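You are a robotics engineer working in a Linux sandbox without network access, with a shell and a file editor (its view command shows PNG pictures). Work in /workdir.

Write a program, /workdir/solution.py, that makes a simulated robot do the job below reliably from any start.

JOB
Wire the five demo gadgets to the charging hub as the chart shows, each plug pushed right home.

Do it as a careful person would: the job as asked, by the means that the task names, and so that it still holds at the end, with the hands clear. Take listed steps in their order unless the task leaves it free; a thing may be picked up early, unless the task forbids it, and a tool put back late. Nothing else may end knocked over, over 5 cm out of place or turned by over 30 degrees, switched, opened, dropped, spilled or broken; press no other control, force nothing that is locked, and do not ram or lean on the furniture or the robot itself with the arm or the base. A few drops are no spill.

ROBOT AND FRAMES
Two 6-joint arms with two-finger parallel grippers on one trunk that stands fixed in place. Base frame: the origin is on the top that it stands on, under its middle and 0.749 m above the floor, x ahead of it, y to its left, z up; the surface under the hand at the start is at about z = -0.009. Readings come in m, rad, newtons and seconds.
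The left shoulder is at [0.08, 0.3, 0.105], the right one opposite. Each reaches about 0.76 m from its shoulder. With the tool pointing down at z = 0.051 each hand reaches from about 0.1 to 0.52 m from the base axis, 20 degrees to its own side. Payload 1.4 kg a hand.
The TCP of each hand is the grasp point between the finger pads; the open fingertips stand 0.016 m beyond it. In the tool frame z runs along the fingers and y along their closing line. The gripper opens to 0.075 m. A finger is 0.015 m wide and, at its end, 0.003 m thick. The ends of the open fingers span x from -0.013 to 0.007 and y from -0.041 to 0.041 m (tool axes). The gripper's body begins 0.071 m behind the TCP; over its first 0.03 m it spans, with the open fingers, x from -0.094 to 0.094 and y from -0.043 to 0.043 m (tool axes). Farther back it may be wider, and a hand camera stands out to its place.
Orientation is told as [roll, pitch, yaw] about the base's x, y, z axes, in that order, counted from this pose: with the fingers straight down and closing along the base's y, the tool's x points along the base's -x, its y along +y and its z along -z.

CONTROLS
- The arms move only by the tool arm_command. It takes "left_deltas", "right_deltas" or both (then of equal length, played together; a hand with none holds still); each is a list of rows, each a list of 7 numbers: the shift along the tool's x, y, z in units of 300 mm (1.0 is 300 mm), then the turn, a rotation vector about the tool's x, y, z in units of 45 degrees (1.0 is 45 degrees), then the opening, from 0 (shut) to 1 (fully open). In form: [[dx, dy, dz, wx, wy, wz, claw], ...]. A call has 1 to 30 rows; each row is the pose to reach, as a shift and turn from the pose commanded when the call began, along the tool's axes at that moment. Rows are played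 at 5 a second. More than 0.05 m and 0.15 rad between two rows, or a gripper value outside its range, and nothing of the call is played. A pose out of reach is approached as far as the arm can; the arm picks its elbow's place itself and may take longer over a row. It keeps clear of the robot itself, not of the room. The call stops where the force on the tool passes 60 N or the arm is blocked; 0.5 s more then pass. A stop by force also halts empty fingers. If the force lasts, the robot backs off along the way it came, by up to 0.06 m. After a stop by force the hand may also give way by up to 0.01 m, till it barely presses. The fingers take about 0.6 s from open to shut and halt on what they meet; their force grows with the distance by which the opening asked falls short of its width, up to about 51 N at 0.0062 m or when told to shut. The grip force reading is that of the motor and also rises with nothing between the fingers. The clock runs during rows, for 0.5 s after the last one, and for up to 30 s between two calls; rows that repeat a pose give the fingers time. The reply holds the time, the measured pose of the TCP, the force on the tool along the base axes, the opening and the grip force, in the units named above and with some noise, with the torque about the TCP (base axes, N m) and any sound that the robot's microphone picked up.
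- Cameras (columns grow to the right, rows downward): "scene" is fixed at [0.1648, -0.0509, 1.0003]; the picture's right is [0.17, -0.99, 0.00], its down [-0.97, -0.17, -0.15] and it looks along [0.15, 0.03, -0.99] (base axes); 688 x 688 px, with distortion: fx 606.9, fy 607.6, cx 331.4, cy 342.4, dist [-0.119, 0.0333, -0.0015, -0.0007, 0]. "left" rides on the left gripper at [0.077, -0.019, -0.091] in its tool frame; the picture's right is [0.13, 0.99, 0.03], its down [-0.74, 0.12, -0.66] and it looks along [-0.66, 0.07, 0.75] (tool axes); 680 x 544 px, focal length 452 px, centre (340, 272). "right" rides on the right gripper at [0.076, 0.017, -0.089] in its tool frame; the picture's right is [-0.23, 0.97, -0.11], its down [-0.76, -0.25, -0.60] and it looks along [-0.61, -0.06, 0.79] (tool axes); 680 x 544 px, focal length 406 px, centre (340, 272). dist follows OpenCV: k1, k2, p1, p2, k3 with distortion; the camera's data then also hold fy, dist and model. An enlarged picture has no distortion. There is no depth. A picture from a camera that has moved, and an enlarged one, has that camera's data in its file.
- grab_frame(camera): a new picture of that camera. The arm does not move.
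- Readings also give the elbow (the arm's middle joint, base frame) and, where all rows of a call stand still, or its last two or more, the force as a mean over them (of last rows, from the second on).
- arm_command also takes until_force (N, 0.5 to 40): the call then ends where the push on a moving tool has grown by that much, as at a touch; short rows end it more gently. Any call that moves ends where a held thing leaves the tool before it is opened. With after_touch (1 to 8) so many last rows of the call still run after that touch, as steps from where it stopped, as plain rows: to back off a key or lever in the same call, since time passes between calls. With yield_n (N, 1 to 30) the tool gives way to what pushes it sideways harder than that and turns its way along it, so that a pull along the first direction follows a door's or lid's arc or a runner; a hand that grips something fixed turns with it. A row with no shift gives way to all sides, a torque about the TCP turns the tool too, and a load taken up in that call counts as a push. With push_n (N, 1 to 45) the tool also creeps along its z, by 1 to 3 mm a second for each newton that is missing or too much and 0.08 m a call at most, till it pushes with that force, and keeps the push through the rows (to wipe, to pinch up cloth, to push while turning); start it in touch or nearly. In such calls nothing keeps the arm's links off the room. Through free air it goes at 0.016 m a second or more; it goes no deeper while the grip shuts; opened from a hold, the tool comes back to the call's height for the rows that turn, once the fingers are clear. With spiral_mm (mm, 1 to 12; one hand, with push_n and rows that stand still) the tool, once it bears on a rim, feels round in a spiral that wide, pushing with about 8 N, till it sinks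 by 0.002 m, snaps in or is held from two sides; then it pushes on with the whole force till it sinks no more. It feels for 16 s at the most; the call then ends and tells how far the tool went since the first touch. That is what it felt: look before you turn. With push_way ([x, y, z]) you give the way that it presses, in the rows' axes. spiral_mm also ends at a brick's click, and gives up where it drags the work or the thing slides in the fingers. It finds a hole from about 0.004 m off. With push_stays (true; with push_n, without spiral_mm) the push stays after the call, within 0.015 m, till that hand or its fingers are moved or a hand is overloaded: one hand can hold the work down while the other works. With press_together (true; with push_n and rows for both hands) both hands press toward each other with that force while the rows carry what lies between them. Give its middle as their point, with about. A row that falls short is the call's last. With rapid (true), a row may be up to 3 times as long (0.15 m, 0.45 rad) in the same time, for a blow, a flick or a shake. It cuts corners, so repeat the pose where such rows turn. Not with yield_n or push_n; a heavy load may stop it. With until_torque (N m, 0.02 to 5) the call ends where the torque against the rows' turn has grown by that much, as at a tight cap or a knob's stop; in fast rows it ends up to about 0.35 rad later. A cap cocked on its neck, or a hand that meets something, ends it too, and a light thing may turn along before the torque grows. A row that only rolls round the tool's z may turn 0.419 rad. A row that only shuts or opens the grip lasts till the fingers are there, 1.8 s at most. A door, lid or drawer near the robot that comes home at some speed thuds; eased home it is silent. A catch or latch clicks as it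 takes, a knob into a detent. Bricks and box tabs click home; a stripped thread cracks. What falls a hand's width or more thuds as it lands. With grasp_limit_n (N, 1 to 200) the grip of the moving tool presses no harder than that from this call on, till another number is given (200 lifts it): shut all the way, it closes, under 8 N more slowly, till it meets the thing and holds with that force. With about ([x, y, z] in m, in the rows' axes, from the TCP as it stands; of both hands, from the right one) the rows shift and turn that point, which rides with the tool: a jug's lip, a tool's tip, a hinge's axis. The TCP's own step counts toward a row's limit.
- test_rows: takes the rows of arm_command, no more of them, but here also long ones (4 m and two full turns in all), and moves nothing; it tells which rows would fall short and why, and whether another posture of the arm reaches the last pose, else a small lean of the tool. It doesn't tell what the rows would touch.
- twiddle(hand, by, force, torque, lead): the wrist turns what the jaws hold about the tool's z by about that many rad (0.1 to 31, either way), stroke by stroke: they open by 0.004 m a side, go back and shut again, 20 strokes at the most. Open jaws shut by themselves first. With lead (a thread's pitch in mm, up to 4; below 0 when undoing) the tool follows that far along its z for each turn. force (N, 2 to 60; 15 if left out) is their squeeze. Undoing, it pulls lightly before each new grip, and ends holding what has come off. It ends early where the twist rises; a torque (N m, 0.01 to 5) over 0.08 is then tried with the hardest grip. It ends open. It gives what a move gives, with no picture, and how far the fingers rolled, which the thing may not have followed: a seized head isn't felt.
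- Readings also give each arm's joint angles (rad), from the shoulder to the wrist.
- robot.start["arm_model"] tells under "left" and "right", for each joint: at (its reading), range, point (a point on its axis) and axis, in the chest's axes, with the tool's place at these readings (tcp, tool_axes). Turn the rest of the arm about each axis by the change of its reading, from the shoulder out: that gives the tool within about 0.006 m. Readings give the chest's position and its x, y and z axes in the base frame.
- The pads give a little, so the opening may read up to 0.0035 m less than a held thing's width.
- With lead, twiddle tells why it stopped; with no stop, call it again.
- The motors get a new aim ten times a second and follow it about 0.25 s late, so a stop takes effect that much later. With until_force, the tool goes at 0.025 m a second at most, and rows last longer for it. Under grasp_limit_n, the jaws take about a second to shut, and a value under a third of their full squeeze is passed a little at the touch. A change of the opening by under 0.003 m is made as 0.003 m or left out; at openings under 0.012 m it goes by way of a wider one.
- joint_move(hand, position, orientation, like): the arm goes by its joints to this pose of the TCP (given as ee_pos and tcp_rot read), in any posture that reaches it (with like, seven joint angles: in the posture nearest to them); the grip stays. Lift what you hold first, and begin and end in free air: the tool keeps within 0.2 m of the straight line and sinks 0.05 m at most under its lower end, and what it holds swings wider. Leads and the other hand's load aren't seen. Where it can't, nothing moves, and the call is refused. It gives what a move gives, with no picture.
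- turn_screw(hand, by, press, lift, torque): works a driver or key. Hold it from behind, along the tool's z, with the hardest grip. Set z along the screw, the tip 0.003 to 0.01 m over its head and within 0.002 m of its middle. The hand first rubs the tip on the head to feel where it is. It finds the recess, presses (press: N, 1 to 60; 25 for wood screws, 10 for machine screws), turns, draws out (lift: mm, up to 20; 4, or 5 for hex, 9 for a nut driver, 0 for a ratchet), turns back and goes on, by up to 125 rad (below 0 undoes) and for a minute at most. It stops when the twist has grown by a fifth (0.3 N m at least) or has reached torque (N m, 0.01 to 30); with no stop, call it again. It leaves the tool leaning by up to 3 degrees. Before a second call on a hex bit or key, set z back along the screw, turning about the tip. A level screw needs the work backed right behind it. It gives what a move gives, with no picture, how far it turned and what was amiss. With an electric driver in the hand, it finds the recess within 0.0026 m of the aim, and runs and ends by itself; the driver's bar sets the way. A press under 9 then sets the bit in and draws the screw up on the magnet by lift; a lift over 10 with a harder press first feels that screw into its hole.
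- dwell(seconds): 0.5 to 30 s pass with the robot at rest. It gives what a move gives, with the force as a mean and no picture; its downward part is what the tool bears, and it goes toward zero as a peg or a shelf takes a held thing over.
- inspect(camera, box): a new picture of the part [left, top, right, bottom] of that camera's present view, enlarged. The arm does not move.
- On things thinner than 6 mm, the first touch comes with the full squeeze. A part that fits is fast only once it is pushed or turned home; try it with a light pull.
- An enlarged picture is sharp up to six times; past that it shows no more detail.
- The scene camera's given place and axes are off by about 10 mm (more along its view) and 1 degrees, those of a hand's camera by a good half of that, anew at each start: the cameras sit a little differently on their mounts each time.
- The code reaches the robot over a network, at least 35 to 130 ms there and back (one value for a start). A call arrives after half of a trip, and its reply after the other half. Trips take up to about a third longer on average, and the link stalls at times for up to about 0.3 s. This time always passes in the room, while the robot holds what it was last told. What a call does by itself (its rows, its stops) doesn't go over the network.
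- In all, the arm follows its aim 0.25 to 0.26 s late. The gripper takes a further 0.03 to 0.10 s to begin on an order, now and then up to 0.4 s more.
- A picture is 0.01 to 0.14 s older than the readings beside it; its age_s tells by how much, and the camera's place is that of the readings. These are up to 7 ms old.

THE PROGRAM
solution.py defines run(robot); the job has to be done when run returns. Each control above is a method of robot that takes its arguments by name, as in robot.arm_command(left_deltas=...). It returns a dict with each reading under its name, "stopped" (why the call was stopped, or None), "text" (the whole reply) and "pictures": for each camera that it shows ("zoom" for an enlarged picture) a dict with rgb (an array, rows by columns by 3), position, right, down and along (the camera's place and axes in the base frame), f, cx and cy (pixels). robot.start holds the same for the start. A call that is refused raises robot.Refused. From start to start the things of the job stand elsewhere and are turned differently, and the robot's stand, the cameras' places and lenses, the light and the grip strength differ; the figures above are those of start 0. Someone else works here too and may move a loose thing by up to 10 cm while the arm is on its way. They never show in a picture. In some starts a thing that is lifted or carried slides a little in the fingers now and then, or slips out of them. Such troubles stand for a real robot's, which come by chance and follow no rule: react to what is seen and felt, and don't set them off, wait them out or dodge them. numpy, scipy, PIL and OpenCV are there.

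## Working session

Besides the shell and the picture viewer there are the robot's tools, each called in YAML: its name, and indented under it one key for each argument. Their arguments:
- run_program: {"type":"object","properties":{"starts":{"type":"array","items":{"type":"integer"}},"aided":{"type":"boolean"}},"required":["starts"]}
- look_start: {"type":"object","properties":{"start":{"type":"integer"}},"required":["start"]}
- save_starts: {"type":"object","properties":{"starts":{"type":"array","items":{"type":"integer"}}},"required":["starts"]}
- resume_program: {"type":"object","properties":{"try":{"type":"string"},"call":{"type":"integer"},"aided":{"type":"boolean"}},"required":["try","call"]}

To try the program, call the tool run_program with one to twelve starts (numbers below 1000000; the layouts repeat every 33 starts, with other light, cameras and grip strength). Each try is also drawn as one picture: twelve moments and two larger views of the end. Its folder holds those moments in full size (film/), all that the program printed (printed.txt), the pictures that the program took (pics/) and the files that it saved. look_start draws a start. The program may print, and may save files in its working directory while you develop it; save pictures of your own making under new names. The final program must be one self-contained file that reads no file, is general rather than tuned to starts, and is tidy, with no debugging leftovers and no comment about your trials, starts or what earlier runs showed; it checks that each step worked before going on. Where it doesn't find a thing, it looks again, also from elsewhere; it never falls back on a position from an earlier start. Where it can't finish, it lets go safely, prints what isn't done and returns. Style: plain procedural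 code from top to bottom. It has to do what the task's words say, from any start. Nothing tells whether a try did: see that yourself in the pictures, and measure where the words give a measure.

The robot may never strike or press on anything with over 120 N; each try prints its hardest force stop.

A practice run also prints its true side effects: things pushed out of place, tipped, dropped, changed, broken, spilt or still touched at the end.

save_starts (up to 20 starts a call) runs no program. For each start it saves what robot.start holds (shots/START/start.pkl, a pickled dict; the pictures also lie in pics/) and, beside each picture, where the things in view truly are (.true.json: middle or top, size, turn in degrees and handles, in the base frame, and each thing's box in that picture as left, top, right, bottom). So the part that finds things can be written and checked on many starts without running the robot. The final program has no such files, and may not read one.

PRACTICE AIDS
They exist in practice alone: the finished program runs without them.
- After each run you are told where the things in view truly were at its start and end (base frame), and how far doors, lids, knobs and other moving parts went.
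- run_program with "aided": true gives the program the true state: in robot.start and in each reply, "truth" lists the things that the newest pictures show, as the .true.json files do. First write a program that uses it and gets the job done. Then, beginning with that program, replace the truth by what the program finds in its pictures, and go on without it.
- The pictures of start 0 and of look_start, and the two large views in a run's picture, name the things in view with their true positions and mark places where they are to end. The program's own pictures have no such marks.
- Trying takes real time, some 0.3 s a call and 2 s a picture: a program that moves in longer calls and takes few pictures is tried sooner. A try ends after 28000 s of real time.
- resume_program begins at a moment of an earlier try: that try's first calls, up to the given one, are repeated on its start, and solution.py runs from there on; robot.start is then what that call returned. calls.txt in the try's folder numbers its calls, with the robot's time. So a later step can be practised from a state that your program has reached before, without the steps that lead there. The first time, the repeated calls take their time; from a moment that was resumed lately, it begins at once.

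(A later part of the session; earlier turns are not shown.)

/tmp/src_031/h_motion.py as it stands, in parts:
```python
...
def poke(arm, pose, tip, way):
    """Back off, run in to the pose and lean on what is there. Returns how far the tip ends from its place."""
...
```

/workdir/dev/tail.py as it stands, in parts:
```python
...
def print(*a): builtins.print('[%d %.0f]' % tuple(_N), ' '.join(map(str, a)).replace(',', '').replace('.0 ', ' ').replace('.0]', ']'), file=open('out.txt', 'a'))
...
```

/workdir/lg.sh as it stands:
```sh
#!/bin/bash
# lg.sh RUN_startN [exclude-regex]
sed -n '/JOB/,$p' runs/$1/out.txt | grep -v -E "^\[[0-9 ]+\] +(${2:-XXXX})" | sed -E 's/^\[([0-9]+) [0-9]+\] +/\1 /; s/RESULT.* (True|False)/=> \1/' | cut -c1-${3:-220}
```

run_program:
  starts: [2,31,5,0,27,7,11,14,21,29]
  aided: true

```text
start 2: the program ran to its end; ended at 1408 s after 1121 calls; force stops 0; side effects: none; picture: runs/031_start2/film.png
truly, at the start (base frame, m): yellow lead middle [0.332, -0.041, -0.004]; yellow large plug middle [0.357, 0.099, -0.003], turned 26.0 degrees; yellow round plug middle [0.23, -0.163, -0.002], turned 160.0 degrees; red lead middle [0.149, -0.093, -0.005]; red large plug middle [0.138, 0.067, -0.003], turned 24.0 degrees; red small plug middle [0.175, -0.239, -0.003], turned -124.0 degrees; green lead middle [0.317, -0.11, -0.003]; green large plug middle [0.342, 0.02, -0.003], turned 16.0 degrees; green round plug middle [0.284, -0.263, -0.002], turned 177.0 degrees; blue lead middle [0.349, -0.198, -0.005]; blue large plug middle [0.271, -0.052, -0.003], turned 33.0 degrees; blue small plug middle [0.371, -0.363, -0.003], turned 177.0 degrees; purple lead middle [0.192, -0.019, -0.003]; purple large plug middle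 [0.292, 0.113, -0.003], turned -45.0 degrees; purple small plug middle [0.17, -0.175, -0.003], turned -166.0 degrees; wiring chart middle [0.62, -0.149, 0.206], turned -97.0 degrees
truly, at the end (base frame, m): yellow lead middle [0.285, -0.121, 0.0]; yellow large plug middle [0.378, -0.043, 0.011], turned -95.0 degrees; yellow round plug middle [0.177, -0.195, -0.001], turned 169.0 degrees; red lead middle [0.344, 0.029, 0.019]; red large plug middle [0.374, -0.083, 0.011], turned -97.0 degrees; red small plug middle [0.448, 0.077, 0.059], turned -95.0 degrees; green lead middle [0.317, -0.168, 0.019]; green large plug middle [0.37, -0.124, 0.011], turned -97.0 degrees; green round plug middle [0.422, -0.233, 0.058], turned 51.0 degrees; blue lead middle [0.337, -0.155, 0.021]; blue large plug middle [0.367, -0.165, 0.012], turned -95.0 degrees; blue small plug middle [0.428, -0.131, 0.058], turned -91.0 degrees; purple lead middle [0.314, -0.256, 0.038]; purple large plug middle [0.362, -0.205, 0.011], turned -100.0 degrees; purple small plug middle [0.41, -0.337, 0.059], turned -95.0 degrees; front cover middle [0.26, -0.56, 0.002], turned -96.0 degrees

start 31: the program ran to its end; ended at 1405 s after 1375 calls; force stops 0; side effects: none; picture: runs/031_start31/film.png
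truly, at the start (base frame, m): yellow lead middle [0.312, 0.208, -0.006]; yellow large plug middle [0.275, 0.372, -0.004], turned 3.0 degrees; yellow round plug middle [0.316, 0.037, -0.002], turned 168.0 degrees; red lead middle [0.172, 0.044, -0.006]; red large plug middle [0.194, 0.207, -0.004], turned -14.0 degrees; red small plug middle [0.233, -0.093, -0.004], turned -126.0 degrees; green lead middle [0.355, 0.089, -0.005]; green large plug middle [0.38, 0.251, -0.004], turned -1.0 degrees; green round plug middle [0.321, -0.077, -0.002], turned 167.0 degrees; blue lead middle [0.284, -0.073, -0.006]; blue large plug middle [0.301, 0.086, -0.004], turned -28.0 degrees; blue small plug middle [0.36, -0.214, -0.004], turned -139.0 degrees; purple lead middle [0.212, 0.15, -0.006]; purple large plug middle [0.202, 0.319, -0.004], turned 6.0 degrees; purple small plug middle [0.214, -0.018, -0.004], turned -169.0 degrees; camera module middle [0.388, -0.364, 0.007], turned -92.0 degrees
truly, at the end (base frame, m): yellow lead middle [0.305, 0.076, 0.002]; yellow large plug middle [0.379, 0.148, 0.011], turned -94.0 degrees; yellow round plug middle [0.226, 0.065, 0.0], turned -82.0 degrees; red lead middle [0.334, 0.209, 0.026]; red large plug middle [0.377, 0.105, 0.012], turned -95.0 degrees; red small plug middle [0.444, 0.267, 0.058], turned -92.0 degrees; green lead middle [0.252, 0.071, 0.009]; green large plug middle [0.376, 0.062, 0.011], turned -92.0 degrees; green round plug middle [0.238, -0.02, -0.001], turned -156.0 degrees; blue lead middle [0.319, 0.047, 0.033]; blue large plug middle [0.374, 0.02, 0.011], turned -94.0 degrees; blue small plug middle [0.436, 0.06, 0.058], turned -92.0 degrees; purple lead middle [0.325, -0.105, 0.036]; purple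 large plug middle [0.372, -0.022, 0.011], turned -94.0 degrees; purple small plug middle [0.427, -0.148, 0.058], turned -92.0 degrees; chassis middle [0.251, -0.483, 0.003], turned -80.0 degrees

start 5: the program ran to its end; ended at 1470 s after 2056 calls; force stops 0; side effects: none; picture: runs/031_start5/film.png
truly, at the start (base frame, m): yellow lead middle [0.268, -0.056, 0.004]; yellow large plug middle [0.216, 0.082, 0.004], turned 27.0 degrees; yellow round plug middle [0.31, -0.218, 0.003], turned -170.0 degrees; red lead middle [0.162, -0.19, 0.001]; red large plug middle [0.138, -0.037, 0.002], turned -16.0 degrees; red small plug middle [0.255, -0.312, 0.004], turned -125.0 degrees; green lead middle [0.271, -0.129, 0.001]; green large plug middle [0.18, 0.009, 0.002], turned 46.0 degrees; green round plug middle [0.311, -0.294, 0.003], turned -173.0 degrees; blue lead middle [0.245, -0.13, 0.004]; blue large plug middle [0.21, 0.019, 0.002], turned 29.0 degrees; blue small plug middle [0.164, -0.251, 0.002], turned 114.0 degrees; purple lead middle [0.251, -0.084, 0.002]; purple large plug middle [0.305, 0.058, 0.004], turned -56.0 degrees; purple small plug middle [0.226, -0.251, 0.002], turned 173.0 degrees; wiring chart middle [0.541, -0.195, 0.207], turned -92.0 degrees
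truly, at the end (base frame, m): yellow lead middle [0.219, -0.066, 0.005]; yellow large plug middle [0.314, 0.009, 0.016], turned -91.0 degrees; yellow round plug middle [0.225, -0.215, 0.004], turned -157.0 degrees; red lead middle [0.286, 0.036, 0.048]; red large plug middle [0.312, -0.032, 0.016], turned -90.0 degrees; red small plug middle [0.376, 0.133, 0.063], turned -90.0 degrees; green lead middle [0.257, -0.143, 0.035]; green large plug middle [0.31, -0.074, 0.016], turned -88.0 degrees; green round plug middle [0.367, -0.178, 0.064], turned -145.0 degrees; blue lead middle [0.216, -0.137, 0.012]; blue large plug middle [0.31, -0.114, 0.016], turned -90.0 degrees; blue small plug middle [0.154, -0.043, 0.003], turned -20.0 degrees; purple lead middle [0.253, -0.128, 0.005]; purple large plug middle [0.309, -0.156, 0.016], turned -88.0 degrees; purple small plug middle [0.196, -0.056, 0.005], turned 22.0 degrees

start 0: the program ran to its end; ended at 854 s after 732 calls; force stops 0; side effects: none; picture: runs/031_start0/film.png
truly, at the start (base frame, m): yellow lead middle [0.343, 0.026, -0.004]; yellow large plug middle [0.343, 0.194, -0.005], turned 17.0 degrees; yellow round plug middle [0.333, -0.146, -0.003], turned 174.0 degrees; red lead middle [0.172, 0.006, -0.007]; red large plug middle [0.109, 0.152, -0.005], turned 47.0 degrees; red small plug middle [0.19, -0.16, -0.005], turned -168.0 degrees; green lead middle [0.374, -0.079, -0.007]; green large plug middle [0.354, 0.091, -0.005], turned 7.0 degrees; green round plug middle [0.394, -0.25, -0.003], turned -173.0 degrees; blue lead middle [0.279, -0.005, -0.006]; blue large plug middle [0.289, 0.164, -0.005], turned -5.0 degrees; blue small plug middle [0.318, -0.164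, -0.005], turned -151.0 degrees; purple lead middle [0.266, 0.082, -0.007]; purple large plug middle [0.328, 0.239, -0.005], turned -20.0 degrees; purple small plug middle [0.198, -0.073, -0.005], turned 154.0 degrees; camera module middle [0.477, -0.416, 0.006], turned -80.0 degrees
truly, at the end (base frame, m): yellow lead middle [0.333, 0.04, 0.019]; yellow large plug middle [0.357, 0.077, 0.009], turned -79.0 degrees; yellow round plug middle [0.411, 0.11, 0.057], turned -80.0 degrees; red lead middle [0.304, 0.135, 0.021]; red large plug middle [0.364, 0.037, 0.009], turned -82.0 degrees; red small plug middle [0.392, 0.212, 0.057], turned -79.0 degrees; green lead middle [0.33, -0.073, 0.014]; green large plug middle [0.371, -0.003, 0.009], turned -82.0 degrees; green round plug middle [0.448, -0.095, 0.057], turned -80.0 degrees; blue lead middle [0.328, -0.056, 0.031]; blue large plug middle [0.379, -0.043, 0.01], turned -81.0 degrees; blue small plug middle [0.429, 0.007, 0.057], turned -79.0 degrees; purple lead middle [0.347, -0.15, 0.034]; purple large plug middle [0.386, -0.083, 0.01], turned -82.0 degrees; purple small plug middle [0.467, -0.198, 0.057], turned -77.0 degrees; front cover middle [0.349, -0.452, 0.001], turned -104.0 degrees

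start 27: the program ran to its end; ended at 1403 s after 1247 calls; force stops 0; side effects: none; picture: runs/031_start27/film.png
truly, at the start (base frame, m): yellow lead middle [0.293, -0.038, -0.003]; yellow large plug middle [0.281, 0.132, -0.003], turned 4.0 degrees; yellow round plug middle [0.3, -0.21, -0.001], turned 179.0 degrees; red lead middle [0.103, -0.017, -0.004]; red large plug middle [0.076, 0.15, -0.003], turned 2.0 degrees; red small plug middle [0.149, -0.178, -0.002], turned -178.0 degrees; green lead middle [0.184, 0.014, -0.004]; green large plug middle [0.147, 0.177, -0.003], turned 15.0 degrees; green round plug middle [0.182, -0.156, -0.001], turned 173.0 degrees; blue lead middle [0.285, -0.118, -0.004]; blue large plug middle [0.301, 0.052, -0.003], turned -2.0 degrees; blue small plug middle [0.269, -0.287, -0.002], turned 177.0 degrees; purple lead middle [0.253, 0.148, -0.004]; purple large plug middle [0.279, 0.313, -0.003], turned -18.0 degrees; purple small plug middle [0.257, -0.014, -0.002], turned 166.0 degrees; wiring chart middle [0.549, 0.078, 0.207], turned -92.0 degrees
truly, at the end (base frame, m): yellow lead middle [0.254, 0.076, 0.028]; yellow large plug middle [0.298, 0.098, 0.012], turned -91.0 degrees; yellow round plug middle [0.36, 0.118, 0.059], turned -89.0 degrees; red lead middle [0.093, 0.011, -0.004]; green lead middle [0.247, -0.018, 0.025]; green large plug middle [0.297, 0.016, 0.012], turned -91.0 degrees; green round plug middle [0.357, -0.089, 0.059], turned -92.0 degrees; blue lead middle [0.249, -0.036, 0.027]; blue large plug middle [0.296, -0.025, 0.012], turned -92.0 degrees; blue small plug middle [0.356, 0.014, 0.059], turned -87.0 degrees; purple lead middle [0.217, 0.012, 0.003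]; purple large plug middle [0.296, -0.067, 0.012], turned -92.0 degrees; purple small plug middle [0.187, 0.074, -0.001], turned -46.0 degrees; wiring chart middle [0.549, 0.078, 0.207], turned -92.0 degrees

start 7: the program ran to its end; ended at 1430 s after 1218 calls; force stops 0; side effects: none; picture: runs/031_start7/film.png
truly, at the start (base frame, m): yellow lead middle [0.388, 0.108, -0.002]; yellow large plug middle [0.385, 0.248, -0.002], turned 62.0 degrees; yellow round plug middle [0.383, -0.055, 0.0], turned -164.0 degrees; red lead middle [0.168, -0.024, -0.004]; red large plug middle [0.131, 0.141, -0.002], turned 18.0 degrees; red small plug middle [0.233, -0.178, -0.002], turned -155.0 degrees; green lead middle [0.4, -0.062, -0.003]; green large plug middle [0.352, 0.102, -0.002], turned 16.0 degrees; green round plug middle [0.449, -0.229, 0.0], turned -164.0 degrees; blue lead middle [0.316, 0.024, -0.004]; blue large plug middle [0.27, 0.17, -0.002], turned 46.0 degrees; blue small plug middle [0.289, -0.14, -0.002], turned 171.0 degrees; purple lead middle [0.328, 0.005, -0.003]; purple large plug middle [0.225, 0.101, -0.002], turned 91.0 degrees; purple small plug middle [0.336, -0.155, -0.002], turned 163.0 degrees; camera module middle [0.483, -0.424, 0.009], turned -82.0 degrees
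truly, at the end (base frame, m): yellow lead middle [0.321, 0.072, 0.028]; yellow large plug middle [0.379, 0.077, 0.013], turned -84.0 degrees; yellow round plug middle [0.434, 0.104, 0.061], turned -81.0 degrees; red lead middle [0.327, 0.131, 0.024]; red large plug middle [0.385, 0.035, 0.013], turned -82.0 degrees; red small plug middle [0.421, 0.207, 0.06], turned -82.0 degrees; green lead middle [0.346, -0.083, 0.019]; green large plug middle [0.391, -0.007, 0.013], turned -82.0 degrees; green round plug middle [0.464, -0.102, 0.061], turned -81.0 degrees; blue lead middle [0.287, -0.063, 0.003]; blue large plug middle [0.396, -0.049, 0.014], turned -82.0 degrees; blue small plug middle [0.275, -0.191, 0.001], turned -163.0 degrees; purple lead middle [0.308, -0.105, 0.02]; purple large plug middle [0.403, -0.092, 0.013], turned -80.0 degrees; purple small plug middle [0.227, -0.051, 0.001], turned -1.0 degrees; front cover middle [0.364, -0.456, 0.004], turned -84.0 degrees

start 11: the program ran to its end; ended at 1241 s after 1000 calls; force stops 0; side effects: none; picture: runs/031_start11/film.png
truly, at the start (base frame, m): yellow lead middle [0.404, 0.099, 0.002]; yellow large plug middle [0.386, 0.265, 0.004], turned 16.0 degrees; yellow round plug middle [0.373, -0.068, 0.005], turned 160.0 degrees; red lead middle [0.19, 0.022, 0.002]; red large plug middle [0.166, 0.175, 0.004], turned 48.0 degrees; red small plug middle [0.183, -0.143, 0.004], turned -165.0 degrees; green lead middle [0.292, -0.089, 0.002]; green large plug middle [0.313, 0.074, 0.004], turned -31.0 degrees; green round plug middle [0.296, -0.259, 0.005], turned 169.0 degrees; blue lead middle [0.371, 0.029, 0.003]; blue large plug middle [0.453, 0.177, 0.004], turned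 -38.0 degrees; blue small plug middle [0.344, -0.134, 0.004], turned -177.0 degrees; purple lead middle [0.217, 0.024, 0.004]; purple large plug middle [0.268, 0.16, 0.004], turned -64.0 degrees; purple small plug middle [0.255, -0.136, 0.004], turned -175.0 degrees; camera module middle [0.349, -0.434, 0.014], turned -99.0 degrees
truly, at the end (base frame, m): yellow lead middle [0.35, 0.083, 0.029]; yellow large plug middle [0.397, 0.075, 0.019], turned -100.0 degrees; yellow round plug middle [0.461, 0.084, 0.066], turned 132.0 degrees; red lead middle [0.356, 0.136, 0.036]; red large plug middle [0.39, 0.033, 0.019], turned -100.0 degrees; red small plug middle [0.476, 0.186, 0.066], turned -98.0 degrees; green lead middle [0.323, -0.059, 0.033]; green large plug middle [0.384, -0.009, 0.019], turned -100.0 degrees; green round plug middle [0.429, -0.122, 0.065], turned -98.0 degrees; blue lead middle [0.325, -0.038, 0.043]; blue large plug middle [0.377, -0.051, 0.019], turned -99.0 degrees; blue small plug middle [0.443, -0.019, 0.066], turned -98.0 degrees; purple lead middle [0.307, -0.16, 0.038]; purple large plug middle [0.371, -0.093, 0.019], turned -100.0 degrees; purple small plug middle [0.411, -0.224, 0.065], turned -100.0 degrees; chassis middle [0.201, -0.534, 0.01], turned -112.0 degrees

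start 14: the program ran to its end; ended at 1080 s after 969 calls; force stops 0; side effects: none; picture: runs/031_start14/film.png
truly, at the start (base frame, m): yellow lead middle [0.298, 0.156, -0.004]; yellow large plug middle [0.243, 0.317, -0.002], turned 19.0 degrees; yellow round plug middle [0.353, -0.009, 0.0], turned -161.0 degrees; red lead middle [0.102, -0.005, -0.004]; red large plug middle [0.077, 0.152, -0.002], turned -14.0 degrees; red small plug middle [0.219, -0.097, -0.002], turned -94.0 degrees; green lead middle [0.33, -0.062, -0.004]; green large plug middle [0.317, 0.107, 0.003], turned -1.0 degrees; green round plug middle [0.367, -0.232, 0.0], turned -167.0 degrees; blue lead middle [0.28, 0.005, -0.003]; blue large plug middle [0.345, 0.15, -0.002], turned -42.0 degrees; blue small plug middle [0.316, -0.148, -0.002], turned -147.0 degrees; purple lead middle [0.197, 0.118, -0.004]; purple large plug middle [0.139, 0.27, -0.002], turned 39.0 degrees; purple small plug middle [0.221, -0.048, -0.002], turned -160.0 degrees; camera module middle [0.486, -0.387, 0.009], turned -77.0 degrees
truly, at the end (base frame, m): yellow lead middle [0.302, 0.071, 0.026]; yellow large plug middle [0.345, 0.101, 0.013], turned -78.0 degrees; yellow round plug middle [0.395, 0.135, 0.061], turned -77.0 degrees; red lead middle [0.284, 0.142, 0.038]; red large plug middle [0.354, 0.061, 0.012], turned -78.0 degrees; red small plug middle [0.375, 0.236, 0.06], turned -77.0 degrees; green lead middle [0.33, -0.026, 0.013]; green large plug middle [0.363, 0.021, 0.012], turned -79.0 degrees; green round plug middle [0.442, -0.068, 0.061], turned -76.0 degrees; blue lead middle [0.321, 0.029, 0.036]; blue large plug middle [0.372, -0.018, 0.012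], turned -80.0 degrees; blue small plug middle [0.421, 0.033, 0.06], turned -74.0 degrees; purple lead middle [0.349, -0.137, 0.023]; purple large plug middle [0.381, -0.06, 0.013], turned -75.0 degrees; purple small plug middle [0.466, -0.17, 0.061], turned 104.0 degrees; chassis middle [0.398, -0.547, 0.005], turned -58.0 degrees

start 21: the program ran to its end; ended at 1062 s after 947 calls; force stops 0; side effects: none; picture: runs/031_start21/film.png
truly, at the start (base frame, m): yellow lead middle [0.342, 0.121, 0.001]; yellow large plug middle [0.335, 0.292, 0.002], turned 2.0 degrees; yellow round plug middle [0.349, -0.053, 0.004], turned -177.0 degrees; red lead middle [0.333, -0.104, 0.002]; red large plug middle [0.361, 0.061, 0.003], turned -10.0 degrees; red small plug middle [0.384, -0.242, 0.003], turned -125.0 degrees; green lead middle [0.33, 0.03, 0.002]; green large plug middle [0.326, 0.202, 0.002], turned 0.0 degrees; green round plug middle [0.328, -0.144, 0.004], turned 176.0 degrees; blue lead middle [0.265, -0.19, 0.001]; blue large plug middle [0.283, -0.027, 0.002], turned 3.0 degrees; blue small plug middle [0.306, -0.335, 0.003], turned -143.0 degrees; purple lead middle [0.22, -0.107, 0.001]; purple large plug middle [0.178, 0.034, 0.002], turned 49.0 degrees; purple small plug middle [0.155, -0.256, 0.003], turned 148.0 degrees; camera module middle [0.414, -0.446, 0.013], turned -88.0 degrees
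truly, at the end (base frame, m): yellow lead middle [0.309, 0.076, 0.027]; yellow large plug middle [0.364, 0.064, 0.018], turned -88.0 degrees; yellow round plug middle [0.423, 0.083, 0.065], turned 93.0 degrees; red lead middle [0.335, 0.084, 0.042]; red large plug middle [0.366, 0.02, 0.018], turned -87.0 degrees; red small plug middle [0.421, 0.187, 0.064], turned -87.0 degrees; green lead middle [0.342, -0.068, 0.026]; green large plug middle [0.367, -0.023, 0.018], turned -89.0 degrees; green round plug middle [0.431, -0.125, 0.066], turned 135.0 degrees; blue lead middle [0.329, -0.074, 0.021]; blue large plug middle [0.369, -0.065, 0.018], turned -90.0 degrees; blue small plug middle [0.428, -0.021, 0.064], turned -86.0 degrees; purple lead middle [0.339, -0.153, 0.037]; purple large plug middle [0.37, -0.109, 0.019], turned -90.0 degrees; purple small plug middle [0.435, -0.228, 0.063], turned -90.0 degrees; front cover middle [0.282, -0.49, 0.008], turned -84.0 degrees

start 29: the program ran to its end; ended at 1433 s after 1049 calls; force stops 0; side effects: none; picture: runs/031_start29/film.png
truly, at the start (base frame, m): yellow lead middle [0.331, 0.069, 0.0]; yellow large plug middle [0.32, 0.229, 0.001], turned 35.0 degrees; yellow round plug middle [0.303, -0.098, 0.002], turned 161.0 degrees; red lead middle [0.159, -0.137, -0.001]; red large plug middle [0.099, 0.018, 0.001], turned -3.0 degrees; red small plug middle [0.242, -0.286, 0.001], turned -158.0 degrees; green lead middle [0.336, -0.081, -0.001]; green large plug middle [0.331, 0.09, 0.002], turned 0.0 degrees; green round plug middle [0.342, -0.255, 0.002], turned -179.0 degrees; blue lead middle [0.233, -0.051, -0.001]; blue large plug middle [0.177, 0.108, 0.001], turned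 30.0 degrees; blue small plug middle [0.282, -0.209, 0.001], turned -160.0 degrees; purple lead middle [0.232, 0.098, 0.0]; purple large plug middle [0.202, 0.262, 0.001], turned 14.0 degrees; purple small plug middle [0.177, -0.044, 0.001], turned 120.0 degrees; front cover middle [0.309, -0.468, 0.006], turned -112.0 degrees
truly, at the end (base frame, m): yellow lead middle [0.221, 0.016, 0.013]; yellow large plug middle [0.358, 0.059, 0.016], turned -88.0 degrees; yellow round plug middle [0.19, -0.095, 0.007], turned 175.0 degrees; red lead middle [0.307, 0.111, 0.038]; red large plug middle [0.359, 0.017, 0.016], turned -90.0 degrees; red small plug middle [0.416, 0.183, 0.062], turned -89.0 degrees; green lead middle [0.329, -0.061, 0.055]; green large plug middle [0.36, -0.026, 0.016], turned -89.0 degrees; green round plug middle [0.421, -0.13, 0.063], turned -86.0 degrees; blue lead middle [0.225, -0.053, -0.001]; blue large plug middle [0.175, 0.11, 0.001], turned 18.0 degrees; blue small plug middle [0.279, -0.212, 0.001], turned -165.0 degrees; purple lead middle [0.249, -0.025, 0.013]; purple large plug middle [0.362, -0.111, 0.016], turned -91.0 degrees; purple small plug middle [0.242, 0.054, 0.005], turned -45.0 degrees; chassis middle [0.27, -0.562, 0.007], turned -129.0 degrees
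```

```bash
cd /workdir; cat > dev/brief.py <<'E'
"""brief.py RUN.. : one token per step"""
import re,sys,subprocess
for run in sys.argv[1:]:
    out=subprocess.run(['python3','/workdir/dev/sum.py',run],capture_output=True,text=True).stdout.splitlines()[1:]
    s=''; last=None
    for l in out:
        w=l.split(); name=w[1][0]+w[2][0].upper()
        ev=[x for x in w[5:-1] if not re.match(r'h-?\d|\||HOME|spot0.[67]|refit0.[56]',x)]
        ev=[re.sub(r'MISSED\d+','m',x) for x in ev]; n=sum(x=='|' for x in w)
        s+=(f' | {w[0]} {name}' if name!=last else '')+f' {w[3][0]}{w[4][0]}'+('('+','.join(ev)+')' if ev else '')+('+' if w[-1]=='T' else ''); last=name
    print(run[4:],s)
E
python3 dev/brief.py $(ls runs | grep 031_)
```

```text
start0  | 56 gL tr tl tr(STOPPED) | 140 yL sl(STOPPED) | 177 gL tr | 206 gR sr | 237 yL pr+ | 274 gL pr(nosock)+ | 318 yR pl(spot0.38/0,noclose)+ | 356 pL pl+ | 394 bL pr(nosock)+ | 436 gR pr+ | 476 bS pr+ | 515 pS tl sl pr sr pr(poor,nosock)+ | 654 rL pr(nosock)+ | 697 rS pl+
start11  | 52 yR tl tl tl tl | 153 bS sl | 188 bL tr pl+ | 298 yL sl pl+ | 393 gL tl pr+ | 464 bS pl+ | 509 gR pr+ | 554 yR tl | 573 pL pl(noclose)+ | 617 pS pr(m,m)+ | 681 rL pr+ | 722 rS pl+ | 792 yR NN tr tr tr tr pl+
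start14  | 48 gL pr(poor,poor,poor,nosock,poor)+ | 104 yR sl(gap11.9,gap11.9,gap11.9) sr(gap12.2,gap12.2,gap12.2) tl(STOPPED) tr | 257 bL sl(gap0.0,refit0.0) tr tl | 340 yL sl pl(spot0.59/0.9) pr pl | 411 pL tr sr(gap12.2,gap12.6) sr | 499 rL sr(STOPPED,STOPPED) pr+ | 570 rS pl+ | 610 bL pr(noclose,STOPPED)+ | 659 yL sl | 689 bS pr+ | 732 gR pr+ | 772 yL pl+ | 812 yR pl+ | 854 pL pr(noclose)+ | 896 pS sr pr+
start2  | 52 bS sr | 80 gL pr+ | 124 yL sl pr+ | 197 pL pr+ | 240 pS tl sl sr | 336 rL pr+ | 382 rS sl pl(m,m,m,m,m,m)+ | 507 bL pr+ | 548 gR pr sr pr+ | 637 pS sr | 668 bS sr pr(m)+ | 775 pS pr(m,m,m,m,m,m,m,STOPPED) pr(refit0.45,m,m,m,m,m,m,m,STOPPED,STOPPED) pr(m,m)+ | 1092 yR sr
start21  | 50 gL sl | 89 yR tl | 117 rS sr | 144 yL pl(spot0.47/0.25)+ | 180 yR pl(refit0.18) pl(noclose)+ | 231 gL pr+ | 270 bL pr+ | 318 gR sl | 348 bS pl+ | 388 pL pr+ | 430 pS tr sr pr(refit0.47,gap0.0,refit0.0,STOPPED) | 506 gR pr tl | 538 pS pr(refit0.38,gap0.0,refit0.16) pr(refit0.36,gap0.0,refit0.49,gap0.0,refit0.43,gap0.0) tr sr pr+ | 706 rL tl tr pr+ | 794 rS sr pl(m)+ | 881 gR sr pr+
start27  | 52 yL sl | 80 yR sl(gap8.0) | 131 bL tr tl tr | 201 pS sl sl(nospot) sl | 273 pL sl pl+ | 345 pS tl tl | 411 rL tr tl tl | 504 pS sl | 532 gL sr pr(STOPPED,gap0.0) pr+ | 623 bL pr+ | 662 bS sr pl+ | 730 gR pl+ | 781 rL tr tl | 835 yL pr+ | 899 rL sl | 907 yR pl(gap0.0) pl+ | 1013 pS sl pr tl pr pr(STOPPED,STOPPED,STOPPED,gap0.0,STOPPED,STOPPED,STOPPED,gap0.0,STOPPED,STOPPED,STOPPED,gap0.0,STOPPED) | 1179 rL tr | 1199 pS pr(STOPPED,STOPPED,gap0.0,STOPPED,STOPPED,STOPPED,gap0.0,STOPPED,STOPPED,STOPPED,gap0.0,STOPPED)
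start29  | 46 gL pr+ | 87 yL sl pr+ | 159 pL sl pl+ | 225 gR pr(noclose,m,noclose)+ | 285 pS tl sl pr(STOPPED,STOPPED,gap0.0,STOPPED,gap0.0,STOPPED,STOPPED,gap0.0,STOPPED) sr pr(poor) | 467 rL pr+ | 506 rS pl(noclose)+ | 544 pS pr(m,m,m,m,m,m,m) sr sl pr(m,m,m,m,m,m,m) sr sl | 876 yR pl(noclose,m,noclose,m,m,m,noclose,m,m,m) pl sr(gap11.9)
start31  | 53 gL sl | 82 bS sr | 111 gL pl+ | 148 bL pr+ | 194 gR tl | 219 bS pr+ | 254 yL pl+ | 298 yR sr pl sl(refit0.48,gap11.9,refit0.41,gap12.0,refit0.41,gap11.9) | 386 gR pl sr | 430 yR sl(refit0.47,gap12.2,gap12.2,refit0.47,gap12.0) sr(gap12.2,gap12.0,gap11.9) | 527 pL sl pl+ | 601 pS tl sl pr+ | 690 rL pl+ | 726 rS pl(m)+ | 777 yR tl | 806 gR tr pl sr | 853 yR pl | 865 gR sl | 895 yR sl(gap12.2,gap12.2,gap12.2) | 941 gR pl sl(gap12.5,gap12.0,gap12.5) sr(gap11.9,gap11.9,gap11.9) | 1052 yR sr(gap12.0,gap12.2,gap12.2) sl(gap12.0,gap12.2,gap12.2) sr(gap12.3,gap12.2,gap12.3) | 1202 gR sl(gap12.5,gap12.5,gap12.5) | 1253 yR tl | 1281 gR sr(gap11.8,gap11.9,gap11.9) tl
start5  | 60 yR tr sr | 106 pL pr(nosock,noclose,m)+ | 167 gR sr(gap11.8,gap11.8,gap12.2) tr | 241 yL pr+ | 285 pS tr tr sl sl tr sl(gapedge) | 454 gL pr+ | 493 gR tr | 530 pS sl(gapedge) pr(nosock,m,nosock,m,m,m,nosock) | 699 rL pr+ | 739 rS tr pr+ | 805 bL tl tl tr pl(noclose,m)+ | 938 gR pr(STOPPED)+ | 982 yR sr | 1015 bS tr tr pr(STOPPED,STOPPED) tl(STOPPED) tl | 1643 pS tl
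start7  | 90 yL tr | 119 gL sl | 147 yL pl+ | 185 gR sr | 216 gL pr+ | 257 yR pl(noclose)+ | 302 pL sl pr+ | 374 bL sl pr+ | 447 gR sr pr+ | 519 bS pl sr(gap9.3,gap9.6,gap9.9) sr(gap9.3,gap9.9,gap9.6) tr pl | 660 pS sr sr(gapedge) sr(gapedge) pr(m,m,m,m,m,m,m,STOPPED) sl(gapedge) sl(gapedge) sl(gapedge) | 950 rL pr+ | 991 rS pl(m,m,m,m,m,m)+ | 1078 pS pr(noclose,m,STOPPED,STOPPED,STUCK35) sr(gapedge) sr(gapedge)
```

```bash
cd /workdir && grep -h STOPPED runs/031_*/out.txt | sed -E 's/^\[[0-9 ]+\] STOPPED //; s/\] \[.*//; s/[0-9]+/N/g' | sort | uniq -c; ./lg.sh 031_start2 'ORDER|lean|lower' 170 | awk '($1>=775 && $1<=870)'
```

```text
      2 ["(row N: the arm can't take that pose from this posture; short by N m"
     37 ["(row N: the arm would meet the robot's body; short by N.N m and N "
      1 ["(row N: the arm would meet the robot's body; short by N.N m and N r"
     20 ["(row N: the arm would meet the robot's body; short by N.N m and N.N"
      2 ['(left hand): the held thing left the tool; the commanded pose is now t'
      4 ['(right hand): the arm was blocked; the commanded pose is now the measu'
      2 ['(right hand): the held thing left the tool; the commanded pose is now '
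      1 ['(row N: joint N at its end (N is at the shoulder); short by N.N m an'
      1 ['(row N: the arm would meet the other arm; short by N.N m and N.N '
775 JOB purple small turn 4 ([222 -73] 65 16.4 1.49) truth ([217 -76 0] 60 78) ('plug in' 'right' 0.09 [0 -43 0] None)
778 spot [7 9 3] [4 9 -3] 0.77 0
780 refit [-1.4 0.2 0.4] [0.3 -0.2 0.2] 0.75
788 held [-6.5 -0.1 -6.9] [-0.1 -46.2 -1.1] 0.57 gap 12.2 0.995
797 refit [2 -1.6 0.8] [0.3 -3.1 -0.5] 0.78
805 held [-10.7 0.4 -6.9] [0.1 -43.5 -1.3] 0.44 gap 12.2 0.995
809 held [-10.1 0.3 -7] [0.2 -43.4 -1] 0.46 gap 12.2 0.995
810 socket [-4 -3.1 0.7] 1.0
812 sight [0.4 1.3 1.4] [0.2 0.7 -0.7]
813 close [0 2.1 0.1] 0.66
818 poke [-0.3 -0.6 -1.1] [-0.8 0.6 -1] [-0.8 0.9 -0.9] [-1.1 -0.2 -0.9] [-1 -0.2 -0.4]
820 push missed (2 3.1 -0.7 1.7) (2 1.3 0.1 -0.6) 
822 pulled -25.7
827 held [-10.9 0.3 -6.8] [0.3 -41.2 -1.1] 0.46 gap 12.2 0.995
828 socket [-4.6 -3.1 1.1] 1.0
830 sight [1.7 -0.9 3.9] [-0.2 -0.1 0.4]
831 close [0 1.7 -0.2] 0.65
833 poke [-0.3 0.6 -0.5] [-0.7 -0.5 -0.4]
835 push missed (2 3.9 0.8 1.6) (2 1.4 0.3 -0.7) 
837 pulled -0.2
841 poke [-0.8 -0.4 -1.3] [-0.6 -0.1 -1.2] [-0 0.2 1.7] [-0.7 -0.9 -0.6]
843 push missed (2 3.6 0.7 1.2) (2 1.2 0.5 -1.0) 
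845 pulled -28.7
848 poke [-0.3 1.2 0.6] [-0.3 -0.3 0.9] [-0.2 0.4 -0]
850 push missed (2 3.7 1 2.2) (2 1.6 0 0.0) 
852 pulled -27.9
857 held [-11.1 0.2 -6.6] [-0 -38.3 -0.9] 0.45 gap 12.2 0.995
858 socket [-4.8 -3.2 0.6] 1.0
860 sight [1.9 -0.1 1.9] [0.4 -0.2 0.3]
861 close [-0 2.3 0.3] 0.63
866 poke [-0.3 -0 -0.8] [-1 -0.1 -0.9] [-0.7 0 -0.8] [-1.1 -0.2 -0.7] [-1.1 0 -0.7]
868 push missed (2 3.3 -0.4 1.7) (2 0.8 -0.6 -0.6) 
```

```bash
cd /workdir && for s in 2 29 7; do echo == $s; grep -E " close| push " runs/031_start$s/out.txt | sed -E 's/^\[([0-9]+) [0-9]+\] +close \[\S+ (.*)\] (.*)/\n\1 \2 s\3/; s/^\[.*push (.).*/\1/' | tr '\n' ' ' | sed 's/  / | /g'; echo; done; python3 dev/v.py 031_start2 813 831 $(ls runs/031_start2 | grep close | awk -F_ '$1>420 && $1<480{print $1+0}' | head -2) 031_start29 $(ls runs/031_start29 | grep close | awk -F_ '($1>560 && $1<600) || ($1>890 && $1<930){print $1+0}') c4
```

```text
== 2
 104 -0.7 0.4 s0.72 h | 180 -0.3 1 s0.8 h | 219 -0.3 0.4 s0.79 h | 359 -0.5 0.5 s0.8 h | 435 -0.8 0.2 s0.83 m | 450 -0.4 0.3 s0.86 m m m | 480 -0.4 0.5 s0.99 m m h | 528 -0.1 0.2 s0.76 h | 615 -1.5 -0 s0.74 h | 742 -2.7 0.9 s0.86 m | 759 -0.2 0 s0.76 h | 813 2.1 0.1 s0.66 m | 831 1.7 -0.2 s0.65 m m m | 861 2.3 0.3 s0.63 m m m | 944 2 0.1 s0.66 m | 962 2 -0.1 s0.67 m m m | 991 1.7 -0.1 s0.67 m m m | 1053 1.1 0.1 s0.68 m | 1067 1.7 -0.2 s0.63 m h 
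== 29
 70 -1.2 1.4 s0.71 h | 140 -2.6 1.6 s0.75 h | 210 -0.2 0.7 s0.76 h | 249 -0.1 1.7 s0.59 m | 264 1.1 0.7 s0.57 h | 490 -1.2 0.9 s0.71 h | 529 -1.7 1.9 s0.6 h | 566 1.4 2.3 s0.63 m | 580 1.1 1.8 s0.63 m m m | 616 1.5 0.9 s0.63 m m m | 734 0.5 1.9 s0.64 m | 753 0.5 1.1 s0.65 m m m | 779 0.4 0.5 s0.65 m m m | 905 -3.6 -1.3 s0.54 m | 926 1.3 -1 s0.1 m m m | 965 -2.2 -5.5 s0.5 m m m 
== 7
 169 0.9 0.9 s0.76 h | 240 -0.7 1.3 s0.96 h | 282 -0.8 -0.1 s0.61 h | 356 -0.1 1.2 s0.97 h | 430 -0.5 1 s0.94 h | 501 -1.7 1.7 s0.76 h | 773 2.1 1.5 s0.67 m | 788 3 0.5 s0.68 m m m | 817 1.4 0.6 s0.75 m m m | 974 -1.2 1.2 s0.85 h | 1014 -0.8 -0.2 s0.65 m | 1026 -1 -0.1 s0.67 m m m | 1050 -0.5 -0.7 s0.68 m m h | 1101 3.5 0.9 s0.59 m | 1115 2.5 0.4 s0.62 s 
```

View /tmp/v.png

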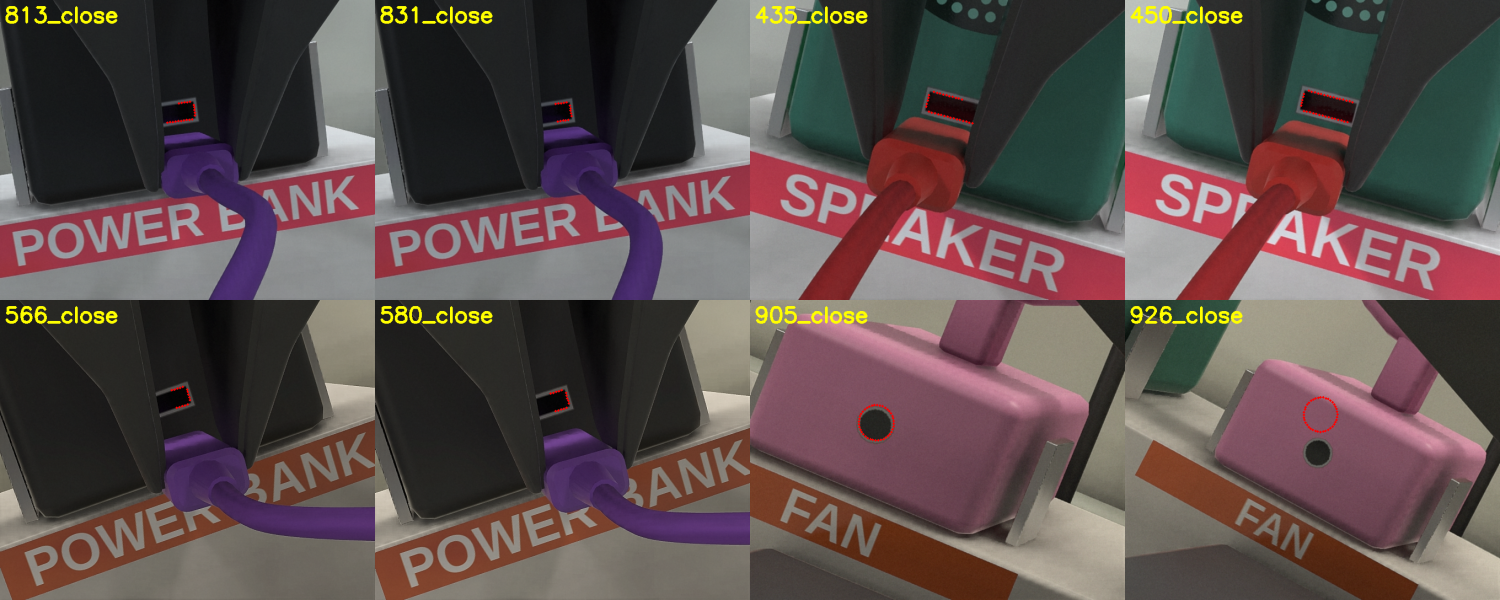

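```bash
cd /workdir && cat > dev/ins.py <<'E'
"""ins.py RUNPREFIX.. : where seated plugs ended relative to the sighted socket"""
import re,sys,glob,numpy as np,collections
R=collections.defaultdict(list)
for pre in sys.argv[1:]:
  for f in sorted(glob.glob(f'/workdir/runs/{pre}*/out.txt')):
    for l in open(f):
        w=l.split()[2:]; n=[float(x) for x in re.findall(r'-?\d+\.?\d*',' '.join(w))]
        if not w: continue
        if w[0]=='JOB': key=(w[1] if w[2]!='large' else 'any',w[2],'left' if "'left'" in l else 'right'); rnd=-1
        elif w[0]=='held' and 'poor' not in l: held=n
        elif w[0]=='close': close=n; rnd+=1; k=0
        elif w[0]=='poke': poke=n[-3:]
        elif w[0]=='push':
            h=((0,),(0,0.9,-0.9),(0,1.7,-1.7))[rnd][k]; k+=1
            R[key].append((w[1],rnd,h,poke[1],poke[2]+h,n[5],n[6],n[7]+h,close[1],close[2],held[0],-held[4],held[5],f.split('/')[-2]))
for key in sorted(R):
    H=np.array([r[1:-1] for r in R[key] if r[0]=='home']); first=[r[0]=='home' for r in R[key] if r[1]==0]
    if len(H): print(*key,'first %d/%d'%(sum(first),len(first)),'seat y,z',H[:,5:7].mean(0).round(1),'sd',H[:,5:7].std(0).round(1),'close',H[:,7:9].mean(0).round(1))
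for key in (('purple','small','right'),('red','small','left')):
    print(key); last=None
    for r in R[key]:
        if r[1]==0: print('\n',r[-1][1:3]+'/'+r[-1][9:],'heel %.0f tilt %.0f yaw %.1f:'%r[10:13],end='')
        print(' %s%.1f,%.1f'%(r[0][0].upper() if r[0]!='missed' else '',r[3],r[4])+('>%.1f,%.1f'%r[6:8] if r[0]!='missed' else ''),end='')
    print()
E
python3 dev/ins.py 029 031
```

```text
any large left first 22/24 seat y,z [0.1 0.3] sd [0.4 0.6] close [0.1 1.2]
any large right first 55/57 seat y,z [0.  0.2] sd [0.4 0.5] close [-1.   1.1]
blue small left first 5/5 seat y,z [0.1 0.3] sd [0.3 0.3] close [-0.3  1.2]
blue small right first 6/7 seat y,z [-0.2  0.4] sd [0.4 1. ] close [-2.6  1.5]
green round left first 3/3 seat y,z [0.1 0.9] sd [0.9 0.8] close [-0.8  0.5]
green round right first 10/12 seat y,z [-0.1  0.2] sd [0.4 0.2] close [-1.1  1. ]
purple small right first 7/18 seat y,z [0.1 0.1] sd [0.4 0.9] close [-0.7  0.3]
red small left first 8/14 seat y,z [-0.2  0.1] sd [0.3 0.4] close [-0.7  0.5]
red small right first 1/2 seat y,z [0.2 0.4] sd [0.2 0.2] close [-0.5 -0.8]
yellow round left first 11/12 seat y,z [-0.4  0.2] sd [0.9 0.6] close [-1.1  0.6]
('purple', 'small', 'right')

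 29/17 heel -12 tilt 42 yaw 1.0: 0.8,-0.4 0.7,0.1 H0.8,0.3>0.4,0.2
 29/18 heel -10 tilt 42 yaw 0.1: H-0.4,-0.1>-0.3,0.0
 29/2 heel -12 tilt 41 yaw -0.9: 0.2,-0.3 -0.0,-0.6 1.1,-0.1 H0.2,-0.4>0.0,-0.5
 29/25 heel -12 tilt 43 yaw -0.3: H-0.3,-0.2>0.1,-0.2
 29/31 heel -9 tilt 43 yaw -0.4: H0.1,0.0>0.1,0.0
 31/0 heel -8 tilt 41 yaw 0.9: H-0.1,-0.4>0.5,0.8
 31/11 heel -11 tilt 44 yaw -0.1: 0.2,-0.6 0.1,0.0 H0.3,-0.1>0.4,0.2
 31/14 heel -11 tilt 43 yaw 0.3: H0.4,2.6>-0.6,2.3
 31/2 heel -10 tilt 43 yaw -1.0: -0.2,-0.4 -0.5,-0.4 -0.9,0.3 0.4,-0.9 0.0,-0.7 0.6,2.1 0.6,-1.4
 31/2 heel -10 tilt 43 yaw -1.2: 0.6,0.8 0.2,-0.7 -1.3,0.2 0.7,-0.5 -0.1,-0.4 0.6,2.3 0.6,-2.0
 31/2 heel -10 tilt 43 yaw -1.2: 0.2,-0.2 0.7,0.2 H-0.5,0.6>0.6,0.3
 31/21 heel -8 tilt 43 yaw 0.4: H-0.4,-1.4>-0.4,-1.9
 31/29 heel -9 tilt 44 yaw 0.1: -0.7,-0.5 -0.4,-1.2 -0.1,-0.3 -0.3,-1.1 0.3,-0.5 -0.2,3.5 0.2,-1.8
 31/29 heel -11 tilt 43 yaw -1.5: 0.4,-1.1 -0.5,-0.5 -0.3,0.2 -0.0,-0.5 -0.3,-0.5 -0.5,2.3 -0.3,-2.2
 31/31 heel -11 tilt 43 yaw -0.8: H0.7,0.0>0.4,0.0
 31/5 heel -9 tilt 47 yaw -0.2: 3.9,-1.7 1.2,0.2 -0.3,0.9 -1.1,-0.3
 31/7 heel -10 tilt 44 yaw -0.9: 0.1,0.6 1.2,-0.4 0.6,0.8 0.5,-0.8 0.4,0.2 -0.9,1.6 -0.2,-2.3
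 31/7 heel -12 tilt 44 yaw -5.1: 1.0,0.4 S-0.3,0.4>0.5,0.2
('red', 'small', 'left')

 29/0 heel -10 tilt 43 yaw 0.5: H0.2,-0.1>0.2,0.4
 29/17 heel -9 tilt 43 yaw 1.0: H-0.0,0.0>-0.3,0.1
 29/18 heel -11 tilt 44 yaw 0.6: 0.2,-0.6 0.1,-0.5 0.2,2.6 H0.1,-0.4>-0.6,-0.5
 29/2 heel -8 tilt 44 yaw 0.8: -0.1,-0.1 0.6,0.5 H-0.3,0.3>-0.1,0.3
 29/25 heel -13 tilt 44 yaw 0.8: H-0.2,-0.2>-0.3,0.0
 29/31 heel -9 tilt 44 yaw 0.3: H0.0,-0.2>0.2,-0.3
 31/0 heel -9 tilt 44 yaw 0.8: H0.3,0.0>-0.1,0.2
 31/11 heel -12 tilt 44 yaw 0.9: H-0.1,0.2>-0.5,-0.1
 31/14 heel -10 tilt 44 yaw 0.6: H-0.8,0.3>-0.3,-0.1
 31/2 heel -7 tilt 44 yaw 0.9: -0.5,0.1 0.4,-0.3 -0.5,0.3 -0.5,0.2 -0.5,0.0 -0.5,0.2 H-0.3,-0.1>-0.3,-0.2
 31/21 heel -11 tilt 45 yaw -1.4: 0.8,-0.5 H0.1,0.2>-0.2,0.1
 31/29 heel -11 tilt 44 yaw 1.1: H0.1,0.4>-1.0,0.8
 31/31 heel -9 tilt 44 yaw 0.2: -0.6,0.1 H0.4,-0.5>-0.0,-0.6
 31/7 heel -8 tilt 43 yaw 0.9: 0.3,0.1 -0.5,0.2 -0.3,0.4 0.7,-1.4 0.7,0.2 0.4,1.8 H0.3,1.2>0.4,1.1
```

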